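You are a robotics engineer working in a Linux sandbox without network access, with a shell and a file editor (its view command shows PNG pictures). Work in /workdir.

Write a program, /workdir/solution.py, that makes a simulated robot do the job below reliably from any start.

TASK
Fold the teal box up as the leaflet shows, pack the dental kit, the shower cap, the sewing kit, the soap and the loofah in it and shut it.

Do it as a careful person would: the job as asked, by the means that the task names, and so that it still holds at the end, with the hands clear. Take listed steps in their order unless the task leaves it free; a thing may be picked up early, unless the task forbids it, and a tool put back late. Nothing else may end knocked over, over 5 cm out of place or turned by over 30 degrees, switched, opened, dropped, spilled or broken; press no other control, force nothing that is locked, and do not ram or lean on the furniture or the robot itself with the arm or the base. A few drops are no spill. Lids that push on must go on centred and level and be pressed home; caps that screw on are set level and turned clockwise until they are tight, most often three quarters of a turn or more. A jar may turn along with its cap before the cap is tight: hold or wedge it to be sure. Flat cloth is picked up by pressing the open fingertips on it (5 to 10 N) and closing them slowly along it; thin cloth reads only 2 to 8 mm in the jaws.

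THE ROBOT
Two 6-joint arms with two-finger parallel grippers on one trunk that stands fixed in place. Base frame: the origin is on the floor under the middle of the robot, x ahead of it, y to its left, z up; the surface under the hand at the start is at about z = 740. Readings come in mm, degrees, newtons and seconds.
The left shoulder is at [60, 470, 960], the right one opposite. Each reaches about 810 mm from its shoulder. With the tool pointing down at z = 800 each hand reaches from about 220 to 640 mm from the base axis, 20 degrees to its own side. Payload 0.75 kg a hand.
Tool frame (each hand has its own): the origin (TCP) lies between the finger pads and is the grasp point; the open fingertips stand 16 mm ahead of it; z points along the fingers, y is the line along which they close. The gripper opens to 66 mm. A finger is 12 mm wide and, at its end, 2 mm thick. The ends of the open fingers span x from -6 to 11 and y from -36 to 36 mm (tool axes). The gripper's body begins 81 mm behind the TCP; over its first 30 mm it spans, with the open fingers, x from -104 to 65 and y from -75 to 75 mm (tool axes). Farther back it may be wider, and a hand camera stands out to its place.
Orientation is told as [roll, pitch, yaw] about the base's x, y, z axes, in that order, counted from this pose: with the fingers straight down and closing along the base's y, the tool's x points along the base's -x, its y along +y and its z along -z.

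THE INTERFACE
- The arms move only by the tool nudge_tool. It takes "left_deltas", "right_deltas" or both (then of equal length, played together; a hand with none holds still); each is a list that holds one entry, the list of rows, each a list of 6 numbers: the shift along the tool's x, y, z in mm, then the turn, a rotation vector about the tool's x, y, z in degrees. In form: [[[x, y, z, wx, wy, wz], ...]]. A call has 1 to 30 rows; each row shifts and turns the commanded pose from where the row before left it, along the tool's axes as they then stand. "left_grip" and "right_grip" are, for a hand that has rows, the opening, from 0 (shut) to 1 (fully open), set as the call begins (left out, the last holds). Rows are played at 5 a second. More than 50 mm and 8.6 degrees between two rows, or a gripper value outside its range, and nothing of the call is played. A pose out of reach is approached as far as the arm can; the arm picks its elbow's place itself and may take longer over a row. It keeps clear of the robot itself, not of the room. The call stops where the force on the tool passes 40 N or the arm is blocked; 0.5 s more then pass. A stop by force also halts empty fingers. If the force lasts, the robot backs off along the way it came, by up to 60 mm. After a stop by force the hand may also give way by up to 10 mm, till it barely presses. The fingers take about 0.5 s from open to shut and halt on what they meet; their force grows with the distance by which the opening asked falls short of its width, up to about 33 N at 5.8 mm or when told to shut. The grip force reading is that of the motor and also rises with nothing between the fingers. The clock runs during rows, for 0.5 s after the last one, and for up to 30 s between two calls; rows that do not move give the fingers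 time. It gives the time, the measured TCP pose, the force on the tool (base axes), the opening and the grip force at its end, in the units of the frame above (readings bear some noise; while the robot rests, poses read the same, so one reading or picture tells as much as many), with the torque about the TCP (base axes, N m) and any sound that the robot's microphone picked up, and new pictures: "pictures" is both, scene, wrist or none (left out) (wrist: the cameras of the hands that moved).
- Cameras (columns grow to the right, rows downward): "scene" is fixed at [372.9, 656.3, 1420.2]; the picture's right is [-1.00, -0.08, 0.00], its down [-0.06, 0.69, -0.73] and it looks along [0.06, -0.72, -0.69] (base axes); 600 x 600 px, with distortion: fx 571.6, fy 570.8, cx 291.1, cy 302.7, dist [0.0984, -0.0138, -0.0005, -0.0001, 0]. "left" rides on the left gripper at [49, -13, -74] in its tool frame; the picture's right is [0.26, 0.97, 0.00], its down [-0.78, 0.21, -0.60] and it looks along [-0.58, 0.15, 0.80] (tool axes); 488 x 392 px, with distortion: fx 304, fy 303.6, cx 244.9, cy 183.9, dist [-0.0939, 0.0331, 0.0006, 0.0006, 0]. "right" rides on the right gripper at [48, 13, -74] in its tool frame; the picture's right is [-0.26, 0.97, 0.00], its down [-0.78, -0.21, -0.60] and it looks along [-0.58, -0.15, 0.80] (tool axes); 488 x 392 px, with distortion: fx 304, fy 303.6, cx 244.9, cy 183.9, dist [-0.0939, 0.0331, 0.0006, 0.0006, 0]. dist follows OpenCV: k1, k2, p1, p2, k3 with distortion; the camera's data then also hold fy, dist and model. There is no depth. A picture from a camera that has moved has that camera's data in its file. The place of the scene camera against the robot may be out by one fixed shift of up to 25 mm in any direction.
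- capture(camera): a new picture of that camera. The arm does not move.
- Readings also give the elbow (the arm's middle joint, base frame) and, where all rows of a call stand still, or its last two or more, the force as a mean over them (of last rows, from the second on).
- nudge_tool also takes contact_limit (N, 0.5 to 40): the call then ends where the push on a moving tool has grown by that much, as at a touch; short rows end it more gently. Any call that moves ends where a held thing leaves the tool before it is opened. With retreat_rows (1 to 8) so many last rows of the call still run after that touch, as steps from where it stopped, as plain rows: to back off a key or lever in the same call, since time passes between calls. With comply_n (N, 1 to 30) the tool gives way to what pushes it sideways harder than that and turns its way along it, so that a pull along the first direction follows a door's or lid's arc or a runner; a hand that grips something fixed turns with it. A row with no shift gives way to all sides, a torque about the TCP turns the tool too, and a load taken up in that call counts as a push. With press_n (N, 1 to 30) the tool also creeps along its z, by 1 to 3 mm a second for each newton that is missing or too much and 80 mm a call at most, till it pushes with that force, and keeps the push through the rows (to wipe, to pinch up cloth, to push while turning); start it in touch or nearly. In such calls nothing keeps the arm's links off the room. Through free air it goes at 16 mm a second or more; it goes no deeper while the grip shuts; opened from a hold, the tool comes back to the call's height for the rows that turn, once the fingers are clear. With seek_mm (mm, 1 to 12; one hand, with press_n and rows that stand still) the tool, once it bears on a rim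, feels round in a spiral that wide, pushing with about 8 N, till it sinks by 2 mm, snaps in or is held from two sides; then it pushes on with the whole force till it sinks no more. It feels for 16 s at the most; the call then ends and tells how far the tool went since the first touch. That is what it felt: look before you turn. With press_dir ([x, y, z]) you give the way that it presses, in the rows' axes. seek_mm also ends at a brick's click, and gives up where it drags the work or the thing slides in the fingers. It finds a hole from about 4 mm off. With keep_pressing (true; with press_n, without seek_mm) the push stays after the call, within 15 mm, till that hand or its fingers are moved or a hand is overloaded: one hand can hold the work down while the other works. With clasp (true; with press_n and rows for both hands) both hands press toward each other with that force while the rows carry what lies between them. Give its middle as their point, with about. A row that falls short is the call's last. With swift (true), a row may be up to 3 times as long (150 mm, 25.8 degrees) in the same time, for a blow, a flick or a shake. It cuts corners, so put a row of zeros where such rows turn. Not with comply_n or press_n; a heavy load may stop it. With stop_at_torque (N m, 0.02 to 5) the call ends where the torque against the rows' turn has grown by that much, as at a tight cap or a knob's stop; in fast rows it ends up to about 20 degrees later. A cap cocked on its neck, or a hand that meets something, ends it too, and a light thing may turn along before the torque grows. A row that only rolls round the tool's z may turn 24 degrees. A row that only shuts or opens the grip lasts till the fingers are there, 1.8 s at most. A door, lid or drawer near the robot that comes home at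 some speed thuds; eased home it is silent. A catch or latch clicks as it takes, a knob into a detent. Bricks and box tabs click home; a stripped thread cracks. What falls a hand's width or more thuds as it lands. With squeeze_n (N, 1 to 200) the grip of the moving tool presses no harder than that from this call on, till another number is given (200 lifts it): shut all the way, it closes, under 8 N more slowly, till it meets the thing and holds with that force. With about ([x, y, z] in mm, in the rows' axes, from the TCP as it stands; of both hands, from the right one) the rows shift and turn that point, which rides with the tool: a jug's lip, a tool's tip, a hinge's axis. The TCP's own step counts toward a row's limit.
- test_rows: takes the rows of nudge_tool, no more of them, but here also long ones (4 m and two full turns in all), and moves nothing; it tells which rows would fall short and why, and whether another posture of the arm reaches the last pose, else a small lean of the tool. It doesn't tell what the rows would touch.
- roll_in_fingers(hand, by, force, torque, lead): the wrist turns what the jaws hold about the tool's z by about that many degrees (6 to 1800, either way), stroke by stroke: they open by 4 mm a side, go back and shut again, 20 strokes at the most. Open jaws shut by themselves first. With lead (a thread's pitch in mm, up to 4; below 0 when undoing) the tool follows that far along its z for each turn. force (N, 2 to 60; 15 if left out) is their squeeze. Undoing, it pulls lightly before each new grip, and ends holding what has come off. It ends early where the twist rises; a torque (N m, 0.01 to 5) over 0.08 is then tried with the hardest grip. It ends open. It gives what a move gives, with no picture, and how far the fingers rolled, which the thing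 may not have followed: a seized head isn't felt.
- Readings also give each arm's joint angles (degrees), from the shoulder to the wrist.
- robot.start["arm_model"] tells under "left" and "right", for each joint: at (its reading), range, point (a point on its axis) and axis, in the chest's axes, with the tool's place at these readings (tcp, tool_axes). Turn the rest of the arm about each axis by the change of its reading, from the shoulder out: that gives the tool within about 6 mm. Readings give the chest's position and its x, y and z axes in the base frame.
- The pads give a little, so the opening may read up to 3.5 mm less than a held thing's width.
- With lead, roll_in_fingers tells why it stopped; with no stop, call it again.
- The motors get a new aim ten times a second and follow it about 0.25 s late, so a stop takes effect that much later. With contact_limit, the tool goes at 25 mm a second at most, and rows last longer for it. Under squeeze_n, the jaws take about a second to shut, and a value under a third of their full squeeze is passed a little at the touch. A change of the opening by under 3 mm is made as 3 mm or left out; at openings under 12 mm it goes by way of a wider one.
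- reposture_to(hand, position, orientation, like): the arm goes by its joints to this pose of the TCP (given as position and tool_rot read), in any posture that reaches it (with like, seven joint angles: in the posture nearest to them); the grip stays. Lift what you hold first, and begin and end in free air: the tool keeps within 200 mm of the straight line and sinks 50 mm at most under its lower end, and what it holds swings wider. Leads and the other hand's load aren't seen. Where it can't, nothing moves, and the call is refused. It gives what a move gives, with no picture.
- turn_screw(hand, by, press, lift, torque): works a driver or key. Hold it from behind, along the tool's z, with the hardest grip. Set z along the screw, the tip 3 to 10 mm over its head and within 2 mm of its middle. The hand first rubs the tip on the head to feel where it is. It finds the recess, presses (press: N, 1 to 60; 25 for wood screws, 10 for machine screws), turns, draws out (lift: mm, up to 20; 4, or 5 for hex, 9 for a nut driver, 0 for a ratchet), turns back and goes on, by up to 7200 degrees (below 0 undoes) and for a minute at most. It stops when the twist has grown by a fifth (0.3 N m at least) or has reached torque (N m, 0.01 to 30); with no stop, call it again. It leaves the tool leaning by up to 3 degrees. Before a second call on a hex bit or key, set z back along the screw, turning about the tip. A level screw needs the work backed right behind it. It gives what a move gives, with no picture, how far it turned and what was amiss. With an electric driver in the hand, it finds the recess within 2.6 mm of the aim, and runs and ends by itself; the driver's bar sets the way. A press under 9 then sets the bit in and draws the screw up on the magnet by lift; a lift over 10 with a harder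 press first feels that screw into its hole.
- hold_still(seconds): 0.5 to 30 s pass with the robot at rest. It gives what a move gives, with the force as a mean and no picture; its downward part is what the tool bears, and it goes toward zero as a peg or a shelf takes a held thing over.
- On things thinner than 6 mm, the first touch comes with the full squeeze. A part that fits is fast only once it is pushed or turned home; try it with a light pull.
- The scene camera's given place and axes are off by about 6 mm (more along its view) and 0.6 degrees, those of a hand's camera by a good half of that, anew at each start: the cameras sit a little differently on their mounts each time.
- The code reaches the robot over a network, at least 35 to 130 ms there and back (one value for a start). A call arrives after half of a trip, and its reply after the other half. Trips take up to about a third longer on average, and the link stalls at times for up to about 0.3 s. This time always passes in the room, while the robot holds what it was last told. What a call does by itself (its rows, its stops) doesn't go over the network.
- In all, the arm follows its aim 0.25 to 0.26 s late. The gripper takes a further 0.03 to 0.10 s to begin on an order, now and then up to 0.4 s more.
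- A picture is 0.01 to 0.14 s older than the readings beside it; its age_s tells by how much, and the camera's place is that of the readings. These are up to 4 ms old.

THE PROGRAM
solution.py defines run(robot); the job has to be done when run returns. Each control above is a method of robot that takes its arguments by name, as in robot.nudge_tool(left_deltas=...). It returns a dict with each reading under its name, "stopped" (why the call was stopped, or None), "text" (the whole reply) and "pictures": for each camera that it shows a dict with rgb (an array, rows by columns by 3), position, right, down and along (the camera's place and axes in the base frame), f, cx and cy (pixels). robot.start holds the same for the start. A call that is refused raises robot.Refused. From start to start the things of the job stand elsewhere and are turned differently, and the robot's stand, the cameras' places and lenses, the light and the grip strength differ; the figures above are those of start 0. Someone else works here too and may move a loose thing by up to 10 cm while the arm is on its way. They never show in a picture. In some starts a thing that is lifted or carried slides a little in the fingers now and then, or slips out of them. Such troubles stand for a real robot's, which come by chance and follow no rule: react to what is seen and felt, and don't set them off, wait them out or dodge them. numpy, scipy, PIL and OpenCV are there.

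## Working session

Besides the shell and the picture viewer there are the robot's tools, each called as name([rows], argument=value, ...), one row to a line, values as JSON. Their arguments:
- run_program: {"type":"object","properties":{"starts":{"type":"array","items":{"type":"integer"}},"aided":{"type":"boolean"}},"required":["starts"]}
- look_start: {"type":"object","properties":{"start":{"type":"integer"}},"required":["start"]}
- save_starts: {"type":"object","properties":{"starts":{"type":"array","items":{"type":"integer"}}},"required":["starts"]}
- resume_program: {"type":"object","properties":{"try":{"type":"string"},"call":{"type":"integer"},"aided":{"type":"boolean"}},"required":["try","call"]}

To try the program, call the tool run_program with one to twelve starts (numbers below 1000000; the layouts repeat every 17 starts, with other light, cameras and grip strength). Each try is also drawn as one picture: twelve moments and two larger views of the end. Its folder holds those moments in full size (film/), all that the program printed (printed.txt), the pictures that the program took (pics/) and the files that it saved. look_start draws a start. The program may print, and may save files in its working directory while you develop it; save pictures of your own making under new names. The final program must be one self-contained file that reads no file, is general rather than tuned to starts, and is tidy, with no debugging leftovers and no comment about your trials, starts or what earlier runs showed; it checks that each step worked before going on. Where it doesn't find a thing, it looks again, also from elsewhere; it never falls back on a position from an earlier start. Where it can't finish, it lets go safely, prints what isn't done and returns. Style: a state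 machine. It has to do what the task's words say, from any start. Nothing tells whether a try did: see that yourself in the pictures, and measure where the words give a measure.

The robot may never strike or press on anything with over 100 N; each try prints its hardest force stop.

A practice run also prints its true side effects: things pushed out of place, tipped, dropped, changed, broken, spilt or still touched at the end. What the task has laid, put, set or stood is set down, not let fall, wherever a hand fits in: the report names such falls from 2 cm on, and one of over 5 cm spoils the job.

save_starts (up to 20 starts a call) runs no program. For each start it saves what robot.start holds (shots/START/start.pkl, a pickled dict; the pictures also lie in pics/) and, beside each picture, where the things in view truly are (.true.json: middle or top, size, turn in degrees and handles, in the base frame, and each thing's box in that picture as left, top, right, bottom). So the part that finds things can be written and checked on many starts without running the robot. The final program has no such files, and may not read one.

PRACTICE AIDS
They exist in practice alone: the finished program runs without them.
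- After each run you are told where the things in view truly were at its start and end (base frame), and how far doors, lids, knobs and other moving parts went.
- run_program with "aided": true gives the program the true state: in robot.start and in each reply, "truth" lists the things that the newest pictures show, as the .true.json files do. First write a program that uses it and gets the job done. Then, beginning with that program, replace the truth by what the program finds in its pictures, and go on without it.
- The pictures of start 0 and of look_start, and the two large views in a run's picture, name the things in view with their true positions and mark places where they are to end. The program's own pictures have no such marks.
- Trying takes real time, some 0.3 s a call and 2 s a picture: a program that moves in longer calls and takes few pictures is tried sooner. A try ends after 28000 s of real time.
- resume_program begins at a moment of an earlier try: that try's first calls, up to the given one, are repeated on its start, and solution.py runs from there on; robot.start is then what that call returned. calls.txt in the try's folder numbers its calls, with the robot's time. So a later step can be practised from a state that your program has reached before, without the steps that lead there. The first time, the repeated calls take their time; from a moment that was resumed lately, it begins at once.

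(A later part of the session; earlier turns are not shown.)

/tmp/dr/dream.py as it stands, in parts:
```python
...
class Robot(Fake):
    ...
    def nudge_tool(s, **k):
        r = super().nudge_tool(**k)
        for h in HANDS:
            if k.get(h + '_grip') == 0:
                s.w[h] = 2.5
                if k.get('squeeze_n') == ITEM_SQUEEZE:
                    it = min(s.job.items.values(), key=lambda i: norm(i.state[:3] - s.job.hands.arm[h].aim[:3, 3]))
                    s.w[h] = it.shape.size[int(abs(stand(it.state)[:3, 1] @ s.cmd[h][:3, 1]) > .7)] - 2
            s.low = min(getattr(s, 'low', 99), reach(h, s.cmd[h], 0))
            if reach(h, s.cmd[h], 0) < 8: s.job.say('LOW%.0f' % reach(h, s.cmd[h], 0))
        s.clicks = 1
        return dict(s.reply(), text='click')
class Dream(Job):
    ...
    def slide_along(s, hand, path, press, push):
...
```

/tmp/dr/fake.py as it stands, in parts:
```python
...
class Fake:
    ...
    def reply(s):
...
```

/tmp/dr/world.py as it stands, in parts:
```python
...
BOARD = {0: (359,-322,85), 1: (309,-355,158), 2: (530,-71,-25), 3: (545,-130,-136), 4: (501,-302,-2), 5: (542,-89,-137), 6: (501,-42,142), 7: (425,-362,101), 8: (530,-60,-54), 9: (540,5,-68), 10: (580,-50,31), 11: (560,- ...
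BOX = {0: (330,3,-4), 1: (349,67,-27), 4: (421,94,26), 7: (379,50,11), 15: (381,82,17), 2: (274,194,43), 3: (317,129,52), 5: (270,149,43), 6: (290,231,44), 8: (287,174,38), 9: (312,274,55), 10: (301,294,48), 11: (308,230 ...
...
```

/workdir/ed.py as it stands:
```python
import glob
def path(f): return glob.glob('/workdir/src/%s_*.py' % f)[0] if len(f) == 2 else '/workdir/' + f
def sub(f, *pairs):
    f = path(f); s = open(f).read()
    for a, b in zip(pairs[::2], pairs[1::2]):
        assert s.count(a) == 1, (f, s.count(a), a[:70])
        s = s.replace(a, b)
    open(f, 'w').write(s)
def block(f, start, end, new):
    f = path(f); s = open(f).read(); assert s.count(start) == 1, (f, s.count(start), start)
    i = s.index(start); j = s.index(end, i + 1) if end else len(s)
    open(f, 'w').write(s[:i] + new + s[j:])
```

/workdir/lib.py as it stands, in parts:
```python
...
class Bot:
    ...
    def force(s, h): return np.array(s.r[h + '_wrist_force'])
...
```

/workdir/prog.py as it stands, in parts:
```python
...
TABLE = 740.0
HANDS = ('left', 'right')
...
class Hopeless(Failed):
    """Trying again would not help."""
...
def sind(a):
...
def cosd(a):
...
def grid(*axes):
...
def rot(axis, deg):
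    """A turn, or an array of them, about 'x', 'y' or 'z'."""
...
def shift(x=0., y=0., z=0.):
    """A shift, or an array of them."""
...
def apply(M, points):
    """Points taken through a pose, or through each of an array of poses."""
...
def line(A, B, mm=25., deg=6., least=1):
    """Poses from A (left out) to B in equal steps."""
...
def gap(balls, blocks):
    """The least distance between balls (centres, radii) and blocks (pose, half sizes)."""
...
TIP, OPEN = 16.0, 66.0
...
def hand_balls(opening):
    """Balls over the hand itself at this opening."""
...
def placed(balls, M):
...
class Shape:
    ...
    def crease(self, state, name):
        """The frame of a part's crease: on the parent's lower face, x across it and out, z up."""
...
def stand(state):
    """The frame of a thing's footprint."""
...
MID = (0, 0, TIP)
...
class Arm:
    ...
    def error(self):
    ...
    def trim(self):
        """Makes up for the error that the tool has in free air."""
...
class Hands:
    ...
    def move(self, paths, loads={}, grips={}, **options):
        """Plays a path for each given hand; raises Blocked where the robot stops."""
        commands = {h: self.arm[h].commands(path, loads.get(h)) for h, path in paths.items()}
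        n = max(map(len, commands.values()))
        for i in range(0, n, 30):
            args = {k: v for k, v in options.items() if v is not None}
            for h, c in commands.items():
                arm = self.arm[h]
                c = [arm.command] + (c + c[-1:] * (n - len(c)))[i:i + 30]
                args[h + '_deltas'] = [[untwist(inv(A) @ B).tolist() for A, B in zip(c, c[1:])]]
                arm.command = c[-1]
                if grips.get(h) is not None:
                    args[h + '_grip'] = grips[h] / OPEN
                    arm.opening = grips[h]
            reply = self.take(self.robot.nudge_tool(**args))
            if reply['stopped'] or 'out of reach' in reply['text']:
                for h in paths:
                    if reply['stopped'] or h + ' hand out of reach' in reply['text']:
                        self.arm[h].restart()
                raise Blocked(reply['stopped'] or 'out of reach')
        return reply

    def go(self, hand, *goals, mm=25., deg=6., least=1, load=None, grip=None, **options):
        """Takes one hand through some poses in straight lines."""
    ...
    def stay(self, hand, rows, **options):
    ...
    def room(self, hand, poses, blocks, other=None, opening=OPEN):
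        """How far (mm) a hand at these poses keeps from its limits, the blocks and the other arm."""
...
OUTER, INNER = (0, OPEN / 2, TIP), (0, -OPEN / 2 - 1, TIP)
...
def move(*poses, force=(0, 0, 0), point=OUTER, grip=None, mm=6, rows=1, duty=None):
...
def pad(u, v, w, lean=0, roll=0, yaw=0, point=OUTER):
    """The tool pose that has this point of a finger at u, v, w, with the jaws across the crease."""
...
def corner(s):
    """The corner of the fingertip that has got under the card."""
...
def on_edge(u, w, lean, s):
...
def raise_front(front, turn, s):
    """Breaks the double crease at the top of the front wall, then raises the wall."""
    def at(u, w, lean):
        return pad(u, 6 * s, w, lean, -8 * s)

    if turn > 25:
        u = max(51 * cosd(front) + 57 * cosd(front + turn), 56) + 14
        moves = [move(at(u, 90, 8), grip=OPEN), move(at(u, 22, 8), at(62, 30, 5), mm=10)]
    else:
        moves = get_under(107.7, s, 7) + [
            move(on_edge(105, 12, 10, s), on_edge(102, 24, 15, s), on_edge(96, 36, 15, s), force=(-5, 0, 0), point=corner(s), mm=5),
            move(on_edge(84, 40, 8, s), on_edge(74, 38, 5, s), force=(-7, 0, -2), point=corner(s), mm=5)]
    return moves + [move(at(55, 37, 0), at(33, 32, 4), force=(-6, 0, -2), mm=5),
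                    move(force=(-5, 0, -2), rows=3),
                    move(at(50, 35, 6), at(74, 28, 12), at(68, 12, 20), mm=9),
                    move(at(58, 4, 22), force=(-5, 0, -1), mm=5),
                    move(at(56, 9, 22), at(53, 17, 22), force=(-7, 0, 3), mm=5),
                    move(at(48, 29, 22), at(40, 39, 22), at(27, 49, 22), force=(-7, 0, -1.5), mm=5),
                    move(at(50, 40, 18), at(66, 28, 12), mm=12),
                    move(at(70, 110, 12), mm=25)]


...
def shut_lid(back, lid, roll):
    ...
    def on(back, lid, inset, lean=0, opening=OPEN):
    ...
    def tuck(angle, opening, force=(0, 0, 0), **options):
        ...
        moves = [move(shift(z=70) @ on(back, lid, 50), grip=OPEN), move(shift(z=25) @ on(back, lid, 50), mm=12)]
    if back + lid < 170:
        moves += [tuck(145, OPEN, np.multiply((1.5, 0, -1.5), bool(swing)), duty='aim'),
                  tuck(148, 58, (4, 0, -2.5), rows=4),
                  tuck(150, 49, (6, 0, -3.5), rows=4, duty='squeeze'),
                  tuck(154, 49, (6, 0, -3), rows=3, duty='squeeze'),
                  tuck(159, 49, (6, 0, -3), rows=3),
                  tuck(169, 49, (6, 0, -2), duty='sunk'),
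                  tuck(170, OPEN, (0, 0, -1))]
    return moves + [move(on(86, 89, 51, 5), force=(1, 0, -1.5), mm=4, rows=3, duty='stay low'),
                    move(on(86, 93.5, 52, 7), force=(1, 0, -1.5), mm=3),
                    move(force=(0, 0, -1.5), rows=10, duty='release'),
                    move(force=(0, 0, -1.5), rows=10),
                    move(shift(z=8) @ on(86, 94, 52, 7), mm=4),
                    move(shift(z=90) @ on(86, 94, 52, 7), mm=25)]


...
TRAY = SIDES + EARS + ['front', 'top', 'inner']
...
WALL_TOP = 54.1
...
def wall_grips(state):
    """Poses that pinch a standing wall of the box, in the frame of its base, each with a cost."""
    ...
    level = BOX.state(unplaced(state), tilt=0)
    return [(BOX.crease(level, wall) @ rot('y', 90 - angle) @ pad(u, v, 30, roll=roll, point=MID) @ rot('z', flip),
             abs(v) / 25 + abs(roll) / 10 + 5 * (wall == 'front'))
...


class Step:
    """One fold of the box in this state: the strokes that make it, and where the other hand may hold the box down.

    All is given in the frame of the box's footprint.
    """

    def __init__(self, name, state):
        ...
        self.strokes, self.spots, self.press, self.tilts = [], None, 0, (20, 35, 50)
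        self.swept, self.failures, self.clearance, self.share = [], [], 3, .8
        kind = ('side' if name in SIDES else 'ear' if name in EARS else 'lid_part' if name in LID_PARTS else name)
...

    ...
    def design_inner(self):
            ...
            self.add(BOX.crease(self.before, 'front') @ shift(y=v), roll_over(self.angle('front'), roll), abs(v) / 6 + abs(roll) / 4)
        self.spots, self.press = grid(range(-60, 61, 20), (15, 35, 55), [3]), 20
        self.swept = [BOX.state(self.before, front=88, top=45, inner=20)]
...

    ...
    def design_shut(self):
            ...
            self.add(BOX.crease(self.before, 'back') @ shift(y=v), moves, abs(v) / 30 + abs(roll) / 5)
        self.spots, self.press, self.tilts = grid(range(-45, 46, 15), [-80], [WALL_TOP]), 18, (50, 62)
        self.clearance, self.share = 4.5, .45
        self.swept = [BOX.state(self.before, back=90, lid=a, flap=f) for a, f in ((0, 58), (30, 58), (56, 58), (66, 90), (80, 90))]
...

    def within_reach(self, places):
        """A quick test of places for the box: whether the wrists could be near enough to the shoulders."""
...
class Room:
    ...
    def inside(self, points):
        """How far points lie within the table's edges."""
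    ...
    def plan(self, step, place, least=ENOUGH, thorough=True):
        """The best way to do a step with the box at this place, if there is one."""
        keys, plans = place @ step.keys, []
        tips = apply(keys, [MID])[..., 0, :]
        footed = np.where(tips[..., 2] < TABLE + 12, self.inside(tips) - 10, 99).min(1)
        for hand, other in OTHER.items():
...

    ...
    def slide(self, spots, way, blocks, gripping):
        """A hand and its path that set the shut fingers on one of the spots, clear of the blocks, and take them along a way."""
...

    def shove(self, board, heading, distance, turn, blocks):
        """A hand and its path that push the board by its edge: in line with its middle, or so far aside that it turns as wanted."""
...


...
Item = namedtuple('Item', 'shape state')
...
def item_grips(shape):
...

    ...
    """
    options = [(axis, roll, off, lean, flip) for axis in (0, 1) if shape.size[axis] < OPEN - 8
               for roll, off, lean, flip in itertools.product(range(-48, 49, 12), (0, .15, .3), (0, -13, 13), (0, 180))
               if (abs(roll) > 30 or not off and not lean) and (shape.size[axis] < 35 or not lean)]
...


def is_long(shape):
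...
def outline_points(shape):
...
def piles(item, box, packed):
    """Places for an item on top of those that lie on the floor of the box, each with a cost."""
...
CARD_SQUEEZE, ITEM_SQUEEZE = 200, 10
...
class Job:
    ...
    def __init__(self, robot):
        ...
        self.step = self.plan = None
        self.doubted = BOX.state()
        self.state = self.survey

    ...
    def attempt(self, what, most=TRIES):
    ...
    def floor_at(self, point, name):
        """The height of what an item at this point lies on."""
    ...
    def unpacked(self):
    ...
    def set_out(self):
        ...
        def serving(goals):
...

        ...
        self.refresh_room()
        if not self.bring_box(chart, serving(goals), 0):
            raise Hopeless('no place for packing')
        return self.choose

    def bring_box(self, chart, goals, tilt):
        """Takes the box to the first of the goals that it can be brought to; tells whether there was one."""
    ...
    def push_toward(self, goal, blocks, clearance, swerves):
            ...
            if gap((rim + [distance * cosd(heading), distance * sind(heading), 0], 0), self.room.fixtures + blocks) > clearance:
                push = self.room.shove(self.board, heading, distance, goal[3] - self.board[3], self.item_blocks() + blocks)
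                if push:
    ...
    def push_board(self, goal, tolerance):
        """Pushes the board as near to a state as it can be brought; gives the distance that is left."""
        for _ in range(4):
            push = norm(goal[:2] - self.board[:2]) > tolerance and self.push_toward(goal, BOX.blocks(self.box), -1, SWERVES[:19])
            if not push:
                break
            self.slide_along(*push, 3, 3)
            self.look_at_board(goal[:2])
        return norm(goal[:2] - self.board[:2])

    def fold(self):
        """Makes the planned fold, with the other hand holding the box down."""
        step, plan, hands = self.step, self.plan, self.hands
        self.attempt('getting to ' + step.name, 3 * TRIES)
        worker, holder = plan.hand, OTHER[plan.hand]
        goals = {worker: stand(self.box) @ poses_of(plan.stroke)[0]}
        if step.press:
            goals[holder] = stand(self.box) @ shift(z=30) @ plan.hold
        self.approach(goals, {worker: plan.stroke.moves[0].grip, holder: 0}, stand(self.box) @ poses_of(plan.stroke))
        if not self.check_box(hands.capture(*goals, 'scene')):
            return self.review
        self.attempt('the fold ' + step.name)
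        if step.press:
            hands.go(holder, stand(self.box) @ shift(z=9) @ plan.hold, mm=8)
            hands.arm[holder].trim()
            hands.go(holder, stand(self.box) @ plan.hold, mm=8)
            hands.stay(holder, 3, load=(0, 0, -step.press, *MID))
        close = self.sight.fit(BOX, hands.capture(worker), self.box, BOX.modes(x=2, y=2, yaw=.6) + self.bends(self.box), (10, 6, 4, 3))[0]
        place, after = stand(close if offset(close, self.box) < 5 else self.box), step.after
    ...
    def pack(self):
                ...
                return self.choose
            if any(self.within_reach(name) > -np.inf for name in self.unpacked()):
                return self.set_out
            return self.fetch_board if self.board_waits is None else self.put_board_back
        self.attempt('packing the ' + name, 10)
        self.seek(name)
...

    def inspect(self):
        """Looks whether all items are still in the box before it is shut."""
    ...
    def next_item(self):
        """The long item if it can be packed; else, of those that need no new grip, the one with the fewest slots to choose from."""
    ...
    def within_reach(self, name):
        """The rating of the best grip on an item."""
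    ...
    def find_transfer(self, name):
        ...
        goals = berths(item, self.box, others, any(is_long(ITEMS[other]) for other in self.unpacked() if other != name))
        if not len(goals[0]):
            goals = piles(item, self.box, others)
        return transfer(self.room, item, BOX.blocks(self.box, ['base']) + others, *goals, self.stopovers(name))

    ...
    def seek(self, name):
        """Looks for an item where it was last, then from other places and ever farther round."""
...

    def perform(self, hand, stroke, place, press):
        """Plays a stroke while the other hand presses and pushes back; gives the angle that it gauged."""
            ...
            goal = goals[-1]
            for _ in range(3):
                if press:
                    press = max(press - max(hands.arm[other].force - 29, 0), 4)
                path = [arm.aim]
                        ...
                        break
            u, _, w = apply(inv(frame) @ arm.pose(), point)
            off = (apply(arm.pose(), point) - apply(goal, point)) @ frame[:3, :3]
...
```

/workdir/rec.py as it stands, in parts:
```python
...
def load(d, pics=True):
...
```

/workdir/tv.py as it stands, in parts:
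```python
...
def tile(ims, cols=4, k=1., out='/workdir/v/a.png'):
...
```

```bash
cd /workdir && cat > e7.py <<'EOF'
from ed import *
# A
sub('p5', """            move(on_edge(105, 12, 10, s), on_edge(102, 24, 15, s), on_edge(96, 36, 15, s), force=(-5, 0, 0), point=corner(s), mm=5),
            move(on_edge(84, 40, 8, s), on_edge(74, 38, 5, s), force=(-7, 0, -2), point=corner(s), mm=5)]""",
"""            move(on_edge(105, 13, 10, s), on_edge(102, 26, 15, s), on_edge(96, 40, 15, s), force=(-7, 0, 0), point=corner(s), mm=5),
            move(on_edge(88, 50, 13, s), on_edge(77, 53, 10, s), on_edge(66, 47, 5, s), force=(-7, 0, -2), point=corner(s), mm=5)]""")
# B
sub('p4', """                for h in paths:
                    if reply['stopped'] or h""", """                for h in HANDS:
                    if reply['stopped'] or h""")
block('p8', """            for _ in range(3):
                if press:
                    press = max""", """            u, _, w = apply""", """            for _ in range(4):
                if press:
                    press = max(press - max(hands.arm[other].force - 29, 0), 4)
                try:
                    if press and not hands.arm[other].load[2]:
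                        hands.go(other, hold, least=2, load=(0, 0, -press, *MID))
                    path = [arm.aim]
                    for M in goals:
                        path += line(path[-1], M, m.mm, 8 if m.mm > 20 else 4, m.rows)
                    paths, loads = {hand: path[1:]}, {hand: (*force, *point)}
                    if press:
                        paths[other], loads[other] = [hold] * len(paths[hand]), (*-share * force[:2], -press, *MID)
                    if goals:
                        hands.move(paths, loads, {hand: m.grip}, squeeze_n=CARD_SQUEEZE if m.grip == 0 else None)
                    if m.duty != 'click' or hands.clicks > clicks:
                        break
                except Blocked as stop:
                    if 'left the tool' in str(stop) or other + ' hand' in str(stop):
                        goals, press = [goal], press and press - 4 * ('force' in str(stop))
                    elif m.force[2] < -8:
                        goals = []
                    else:
                        raise
""")
sub('p6', "self.spots, self.press = grid(range(-60, 61, 20), (15, 35, 55), [3]), 20", "self.spots, self.press = grid(range(-60, 61, 20), (15, 35, 55), [3]), 16")
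# C
sub('p6', """        tips = apply(keys, [MID])[..., 0, :]
        footed = np.where(tips[..., 2] < TABLE + 12, self.inside(tips) - 10, 99).min(1)""",
"""        tips = apply(keys, [OUTER, INNER])
        footed = np.where(tips[..., 2] < TABLE + 6, self.inside(tips) - 15, 99).min((1, 2))""")
# D
block('p5', """                  tuck(170, OPEN, (0, 0, -1))]""", None, """                  tuck(170, OPEN, (0, 0, -1))]
    return moves + [move(on(87, 85, 50, 0), force=(0, 0, -1.5), mm=4, rows=3, duty='release'),
                    move(on(87, 88, 51, 5), force=(0, 0, -1.5), mm=4, rows=3, duty='stay low'),
                    move(on(87, 92.5, 52, 7), force=(0, 0, -1.5), mm=3),
                    move(force=(0, 0, -1.5), rows=20),
                    move(shift(z=8) @ on(87, 93, 52, 7), mm=4),
                    move(shift(z=90) @ on(87, 93, 52, 7), mm=25)]
""")
sub('p6', "grid(range(-45, 46, 15), [-80], [WALL_TOP])", "grid(range(-45, 46, 15), [-78.5], [WALL_TOP])")
sub('p8', """            hands.go(holder, stand(self.box) @ shift(z=9) @ plan.hold, mm=8)
            hands.arm[holder].trim()
            hands.go(holder, stand(self.box) @ plan.hold, mm=8)
            hands.stay(holder, 3, load=(0, 0, -step.press, *MID))
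""", """            self.hold_down(holder, stand(self.box) @ plan.hold, step.press, step.tolerance)
""", """    def perform(self""", """    def hold_down(self, hand, pose, press, tolerance):
        \"\"\"Sets the shut fingers down, anew if they land too far to the box's front or back, and presses.\"\"\"
        hands, arm = self.hands, self.hands.arm[hand]
        hands.go(hand, shift(z=9) @ pose, mm=8)
        arm.trim()
        hands.go(hand, pose, mm=8)
        for _ in range(4):
            if abs(arm.error() @ stand(self.box)[:3, 1]) > tolerance:
                arm.bias[:2] -= .7 * arm.error()[:2]
                hands.go(hand, shift(z=24) @ pose, pose, mm=8)
        hands.stay(hand, 3, load=(0, 0, -press, *MID))

    def perform(self""")
sub('p6', "self.swept, self.failures, self.clearance, self.share = [], [], 3, .8", "self.swept, self.failures, self.clearance, self.share, self.tolerance = [], [], 3, .8, 6",
    "self.clearance, self.share = 4.5, .45", "self.clearance, self.share, self.tolerance = 4.5, .45, 1.3")
# E
block('p6', """    return [(BOX.crease(level, wall) @ rot""", """

class Step""", """    grips = [(BOX.crease(level, wall) @ rot('y', 90 - angle) @ pad(u, v, 30, roll=roll, point=MID) @ rot('z', flip),
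              abs(v) / 25 + abs(roll) / 10 + 5 * (wall == 'front'))
             for wall, u, angle in walls for v, roll, flip in grid((-45, 0, 45), range(-45, 46, 15), (0, 180))]
    lid = BOX.blocks(level, TRAY + ['base'])
    return [(pose, cost) for pose, cost in grips if gap(placed(hand_balls(36), pose @ shift(z=np.array([0, -30, -60]))), lid).min() > 3]
""")
# F, G
sub('p7', "itertools.product(range(-48, 49, 12), (0, .15, .3), (0, -13, 13), (0, 180))",
    "itertools.product(range(-48, 49, 12), (0, .15, .3, .42)[:3 + is_long(shape)], (0, -13, 13), (0, 180))")
block('p6', """    def shove(self""", None, """    def shove(self, shape, state, heading, distance, turn, blocks, height=0):
        \"\"\"A hand and its path that push a cuboid by its side: in line with its middle, or so far aside that it turns as wanted.\"\"\"
        way, aside = apply(rot('z', heading), [(1, 0, 0), (0, -1, 0)])
        normals = apply(rot('z', state[3]), [(1, 0, 0), (0, 1, 0), (-1, 0, 0), (0, -1, 0)])
        k = np.argmax(normals @ way / np.tile(shape.size[:2], 2))
        slant = normals[k] @ way
        if slant < cosd(29):
            return None
        for off in (np.clip(100 * np.radians(turn) / np.expm1(distance / 170), -25, 25), 0):
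            spot = state[:3] + [0, 0, height] + off * aside - way * (shape.size[k % 2] / 2 + 16 + off * aside @ normals[k]) / slant
            push = self.slide(spot[None], np.linspace(0, distance + 11 / slant, 9)[:, None] * way, blocks + shape.blocks(state), False)
            if push:
                return push
""")
sub('p8', "self.room.shove(self.board, heading", "self.room.shove(BOARD, self.board, heading",
"""            if any(self.within_reach(name) > -np.inf for name in self.unpacked()):
                return self.set_out
            return self.fetch_board if self.board_waits is None else self.put_board_back
""", """            return self.set_out if max(map(self.within_reach, self.unpacked())) > -np.inf else self.dislodge
""", """    def inspect(self):""", """    def dislodge(self):
        \"\"\"Pushes an item so that it, or one beside it, can be taken more easily.\"\"\"
        self.attempt('pushing an item')
        rating = max(map(self.within_reach, self.unpacked()))
        for distance, name, swerve, side in itertools.product((35, 60, 85), self.unpacked(), (0, -20, 20), range(0, 360, 90)):
            shape, state = self.items[name]
            heading, blocks = state[3] + side + swerve, self.blocks(name)
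            way = state + np.linspace(5, distance, 6)[:, None] * [cosd(heading), sind(heading), 0, 0, 0]
            swept = np.concatenate([apply(stand(s), outline_points(shape)) for s in way])
            then = copy.copy(self)
            then.items = {**self.items, name: Item(shape, way[-1])}
            push = (self.floor_at(way[-1, :3], name) == state[2] and self.room.inside(swept).min() > 10 and gap((swept, 0), blocks) > 0
                    and self.room.shove(shape, state, heading, distance, 0, blocks, 8))
            if push and max(map(then.within_reach, self.unpacked())) > rating + 3:
                self.slide_along(*push, 0, 0)
                self.items = then.items
                self.seek(name)
                return self.choose
        return self.fetch_board if self.board_waits is None else self.put_board_back

    def inspect(self):""",
"""        if not self.bring_box(chart, serving(goals), 0):
            raise Hopeless('no place for packing')
        return self.choose
""", """        if self.bring_box(chart, serving(goals), 0) or self.box[4] and self.bring_box(chart, goals, 0):
            return self.choose
        if self.box[4]:
            raise Hopeless('no place for packing')
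        self.piling = True
        return self.choose if self.next_item() else self.dislodge
""", """        if not len(goals[0]):
            goals = piles(item, self.box, others)
""", """        if self.piling or not len(goals[0]):
            goals = map(np.concatenate, zip(goals, piles(item, self.box, others)))
""", "self.doubted = BOX.state()", "self.doubted, self.piling = BOX.state(), False")
EOF
python e7.py && ./build.sh && cat bg.sh dream.py world.py | cut -c1-260
```

```text
#!/bin/bash
# bg.sh layouts... : dream in the background (2 at a time) from a frozen copy; results in /workdir/dream.txt
mkdir -p /tmp/dr && cp /workdir/{prog,dream,fake,world}.py /workdir/layouts.pkl /tmp/dr/ && cd /tmp/dr || exit 1
export OMP_NUM_THREADS=1 OPENBLAS_NUM_THREADS=1
echo "$@" | tr ' ' '\n' | nohup nice -n 19 xargs -P ${P:-2} -n 1 python3 dream.py > /workdir/dream.txt 2>&1 &
[ -n "$WAIT" ] && wait && cat /workdir/dream.txt
"""The state machine on a kinematic robot with ideal perception and ideal folds."""
import os, sys, time, pickle, traceback
import prog
from prog import *
from fake import Fake
from world import BOX as BX, BOARD as BD, LEAF, desk
np.set_printoptions(precision=0, suppress=True, linewidth=200)
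LAY = pickle.load(open('layouts.pkl', 'rb'))
Arm.setpoint = lambda s, M, load: fk(s.name, ik(s.name, M) - s.offsets)
Hands.capture = lambda s, *c: (setattr(s.robot, 'pics', s.robot.pics + len(c)), [])[1]
Sight.fit = lambda s, shape, views, state, *a: (state, 0, 999)
Sight.follow = lambda s, shape, views, state, *a: (state.copy(), 0, 999)
Sight.agreement = lambda s, shape, views, states: np.zeros(len(states))
class Robot(Fake):
    pics = 0
    def nudge_tool(s, **k):
        r = super().nudge_tool(**k)
        for h in HANDS:
            if k.get(h + '_grip') == 0:
                s.w[h] = 2.5
                if k.get('squeeze_n') == ITEM_SQUEEZE:
                    it = min(s.job.items.values(), key=lambda i: norm(i.state[:3] - s.job.hands.arm[h].aim[:3, 3]))
                    s.w[h] = it.shape.size[int(abs(stand(it.state)[:3, 1] @ s.cmd[h][:3, 1]) > .7)] - 2
            s.low = min(getattr(s, 'low', 99), reach(h, s.cmd[h], 0))
            if reach(h, s.cmd[h], 0) < 8: s.job.say('LOW%.0f' % reach(h, s.cmd[h], 0))
        s.clicks = 1
        return dict(s.reply(), text='click')
class Dream(Job):
    def survey(s):
        rng = np.random.default_rng(s.n); s.offs = {h: rng.uniform(-1, 1, 6) * [1.4, .3, .4, 2.7, 3.3, 3.5] * (s.n > 16) for h in HANDS}
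        for h in HANDS: s.hands.arm[h].offsets = s.offs[h]; s.hands.arm[h].aim = s.hands.arm[h].pose()
        n = s.n % 17; s.box = BOX.state(x=BX[n][0], y=BX[n][1], yaw=BX[n][2]); s.board = BOARD.state(x=BD[n][0], y=BD[n][1], yaw=BD[n][2])
        for name, shape in ITEMS.items():
            t = LAY[n][1].get(name)
            if t: s.items[name] = Item(shape, shape.state(x=t['centre'][0], y=t['centre'][1], z=748, yaw=t['yaw']))
            else: s.done.add(name); s.say('NO ' + name)
        s.room = Room(desk(n), np.array([*LEAF[n][:2], TABLE, LEAF[n][2]]), s.offs); s.refresh_room(); s.board_home = s.board.copy()
        return s.choose
    def choose(s):
        if set(sum(STAGES, [])) <= s.done and not getattr(s, 'kept', 0):
            s.kept = 1; st = s.state; s.state = s.step = s.plan = None; pickle.dump(s, open('/workdir/dreams/%d.pkl' % s.n, 'wb')); s.state = st
        return super().choose()
    def say(s, t): s.log.append(t)
    def push_board(s, goal, tol): s.say('board%s' % (goal[:2] - s.board[:2])); r = super().push_board(goal, tol); s.say('left%.0f' % r); return r
    def slide_along(s, hand, path, press, push):
        super().slide_along(hand, path, press, push); s.say('%s:%s%.0f' % ('drag' if press > 5 else 'push', hand[0], np.degrees(np.arccos(-path[0][2, 2]))))
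        if press < 5:
            d = path[-1][:2, 3] - path[0][:2, 3]; d *= 1 - 12 / norm(d); s.board[:2] += d
            for it in s.items.values(): it.state[:2] += d * (it.state[2] > 747)
    def move_box(s):
        r = super().move_box(); s.say('->%s' % s.box[[0, 1, 3, 4]]); return r
    def set_out(s):
        r = super().set_out(); s.say('=>%s' % s.box[[0, 1, 3]]); return r
    def fold(s):
        s.say('%s:%s%.0f' % (''.join(w[0] for w in s.step.name.split('_')), s.plan.hand[0].upper(), s.plan.margin)); return super().fold()
    def put(s, n, way):
        super().put(n, way); s.say(n[:2] + ':' + way.hand[0] + '%.0f' % np.degrees(np.arccos(-way.grip[2, 2] * .99999)) + ('' if in_box(s.items[n], s.box, 4) else '~'))
    def pinch_along(s, hand, path): s.say(hand[0] + '>'); super().pinch_along(hand, path)
    def recover(s, t): s.say('TROUBLE(%s)' % t); return super().recover(t)
if __name__ == '__main__':
    import io, contextlib
    for n in map(int, sys.argv[1:]):
        r = Robot(n % 17); t = time.time(); j = Dream(r); r.job = j; j.n = n
        if os.environ.get('PACK'): j = pickle.load(open('/workdir/dreams/%d.pkl' % n, 'rb')); r = j.hands.robot; j.state = j.choose
        j.log = []
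        try:
            with contextlib.redirect_stdout(io.StringIO()): j.run()
        except Exception: traceback.print_exc()
        print(n, ' '.join(j.log).replace('. ', ' ').replace('.]', ']').replace('  ', ' '), '| DONE' if 'shut' in j.done else '| FAIL', 'sim %.0f calls %d pics %d cpu %.0f low %.0f' % (r.t, r.calls // 2, r.pics, time.time() - t, r.low), flush=True)
import pickle
LEAF = pickle.load(open('/workdir/leaflets.pkl', 'rb'))
BOARD = {0: (359,-322,85), 1: (309,-355,158), 2: (530,-71,-25), 3: (545,-130,-136), 4: (501,-302,-2), 5: (542,-89,-137), 6: (501,-42,142), 7: (425,-362,101), 8: (530,-60,-54), 9: (540,5,-68), 10: (580,-50,31), 11: (560,-110,-139), 12: (580,55,133), 13: (595,-5
BOX = {0: (330,3,-4), 1: (349,67,-27), 4: (421,94,26), 7: (379,50,11), 15: (381,82,17), 2: (274,194,43), 3: (317,129,52), 5: (270,149,43), 6: (290,231,44), 8: (287,174,38), 9: (312,274,55), 10: (301,294,48), 11: (308,230,29), 12: (296,210,80), 13: (307,138,56)
EDGE = {s: (0, 190) if s in (0, 1, 4, 7, 15) else (45, 310 / 2 ** .5) for s in range(17)}
SIDE={0:655,1:632,2:770,3:815,4:640,5:770,6:690,7:653,8:715,9:750,10:740,11:770,12:765,13:810,14:740,15:650,16:695}
FRONT={0:190,1:168,2:167,3:170,4:225,5:180,6:178,7:215,8:185,9:245,10:220,11:160,12:180,13:165,14:170,15:205,16:172}
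def desk(n):
    import numpy as np
    a=0 if n in (0,1,4,7,15) else 45; x,y=FRONT[n]+415,700-SIDE[n]; c,s=np.cos(np.radians(a)),np.sin(np.radians(a))
    return np.array([c*x-s*y,s*x+c*y,740.,a])
```

```bash
cd /workdir && ls && cat cfg.json && cat build.sh && wc -l src/*
```

```text
__pycache__
an1.py
an10.py
an11.py
an2.py
an3.py
an4.py
an5.py
an6.py
an7.py
an8.py
an9.py
bg.sh
brief.sh
build.sh
calls.sh
cfg.json
core.py
d1.txt
d2.txt
dev.py
dev_solution.py
devjob.py
dream.py
dream.txt
dreams
drift.py
drift2.py
dv.py
e1.py
e2.py
e3.py
e4.py
e5.py
e6.py
e7.py
ed.py
exp1.py
f1.py
f2.py
f3.py
fake.py
fing.py
flow.sh
good077.py
good080.py
hold.py
jl.py
l2.sh
last.sh
lay.py
layouts.pkl
leaflets.pkl
lib.py
mont.py
o1
o2
odd.py
ov.py
patch1.py
ph.py
pics
plan.pkl
prog.py
rec.py
runs
sh.py
shots
shuts.py
sk.py
sk2.py
sk3.py
solution.py
src
src_077b
src_079
src_082
st.sh
start0
stats.py
stops.py
t1.py
t10.py
t10.txt
t11.py
t2.py
t3.py
t4.py
t5.py
t6.py
t7.py
t8.py
t9.py
top.py
tv.py
v
vb.py
vd.py
vi.py
world.py
{"troubles": 8, "folds": 5, "real": 3600}
#!/bin/bash
cd /workdir; python3 - <<'PY'
import glob
open('prog.py','w').write('\n\n'.join(open(f).read() for f in sorted(glob.glob('src/p*.py'))))
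PY
python3 -c "import prog"
   218 src/p1_geometry.py
   190 src/p2_shapes.py
   226 src/p3_vision.py
   238 src/p4_motion.py
   212 src/p5_strokes.py
   374 src/p6_plan.py
   138 src/p7_pack.py
   699 src/p8_job.py
  2295 total
```

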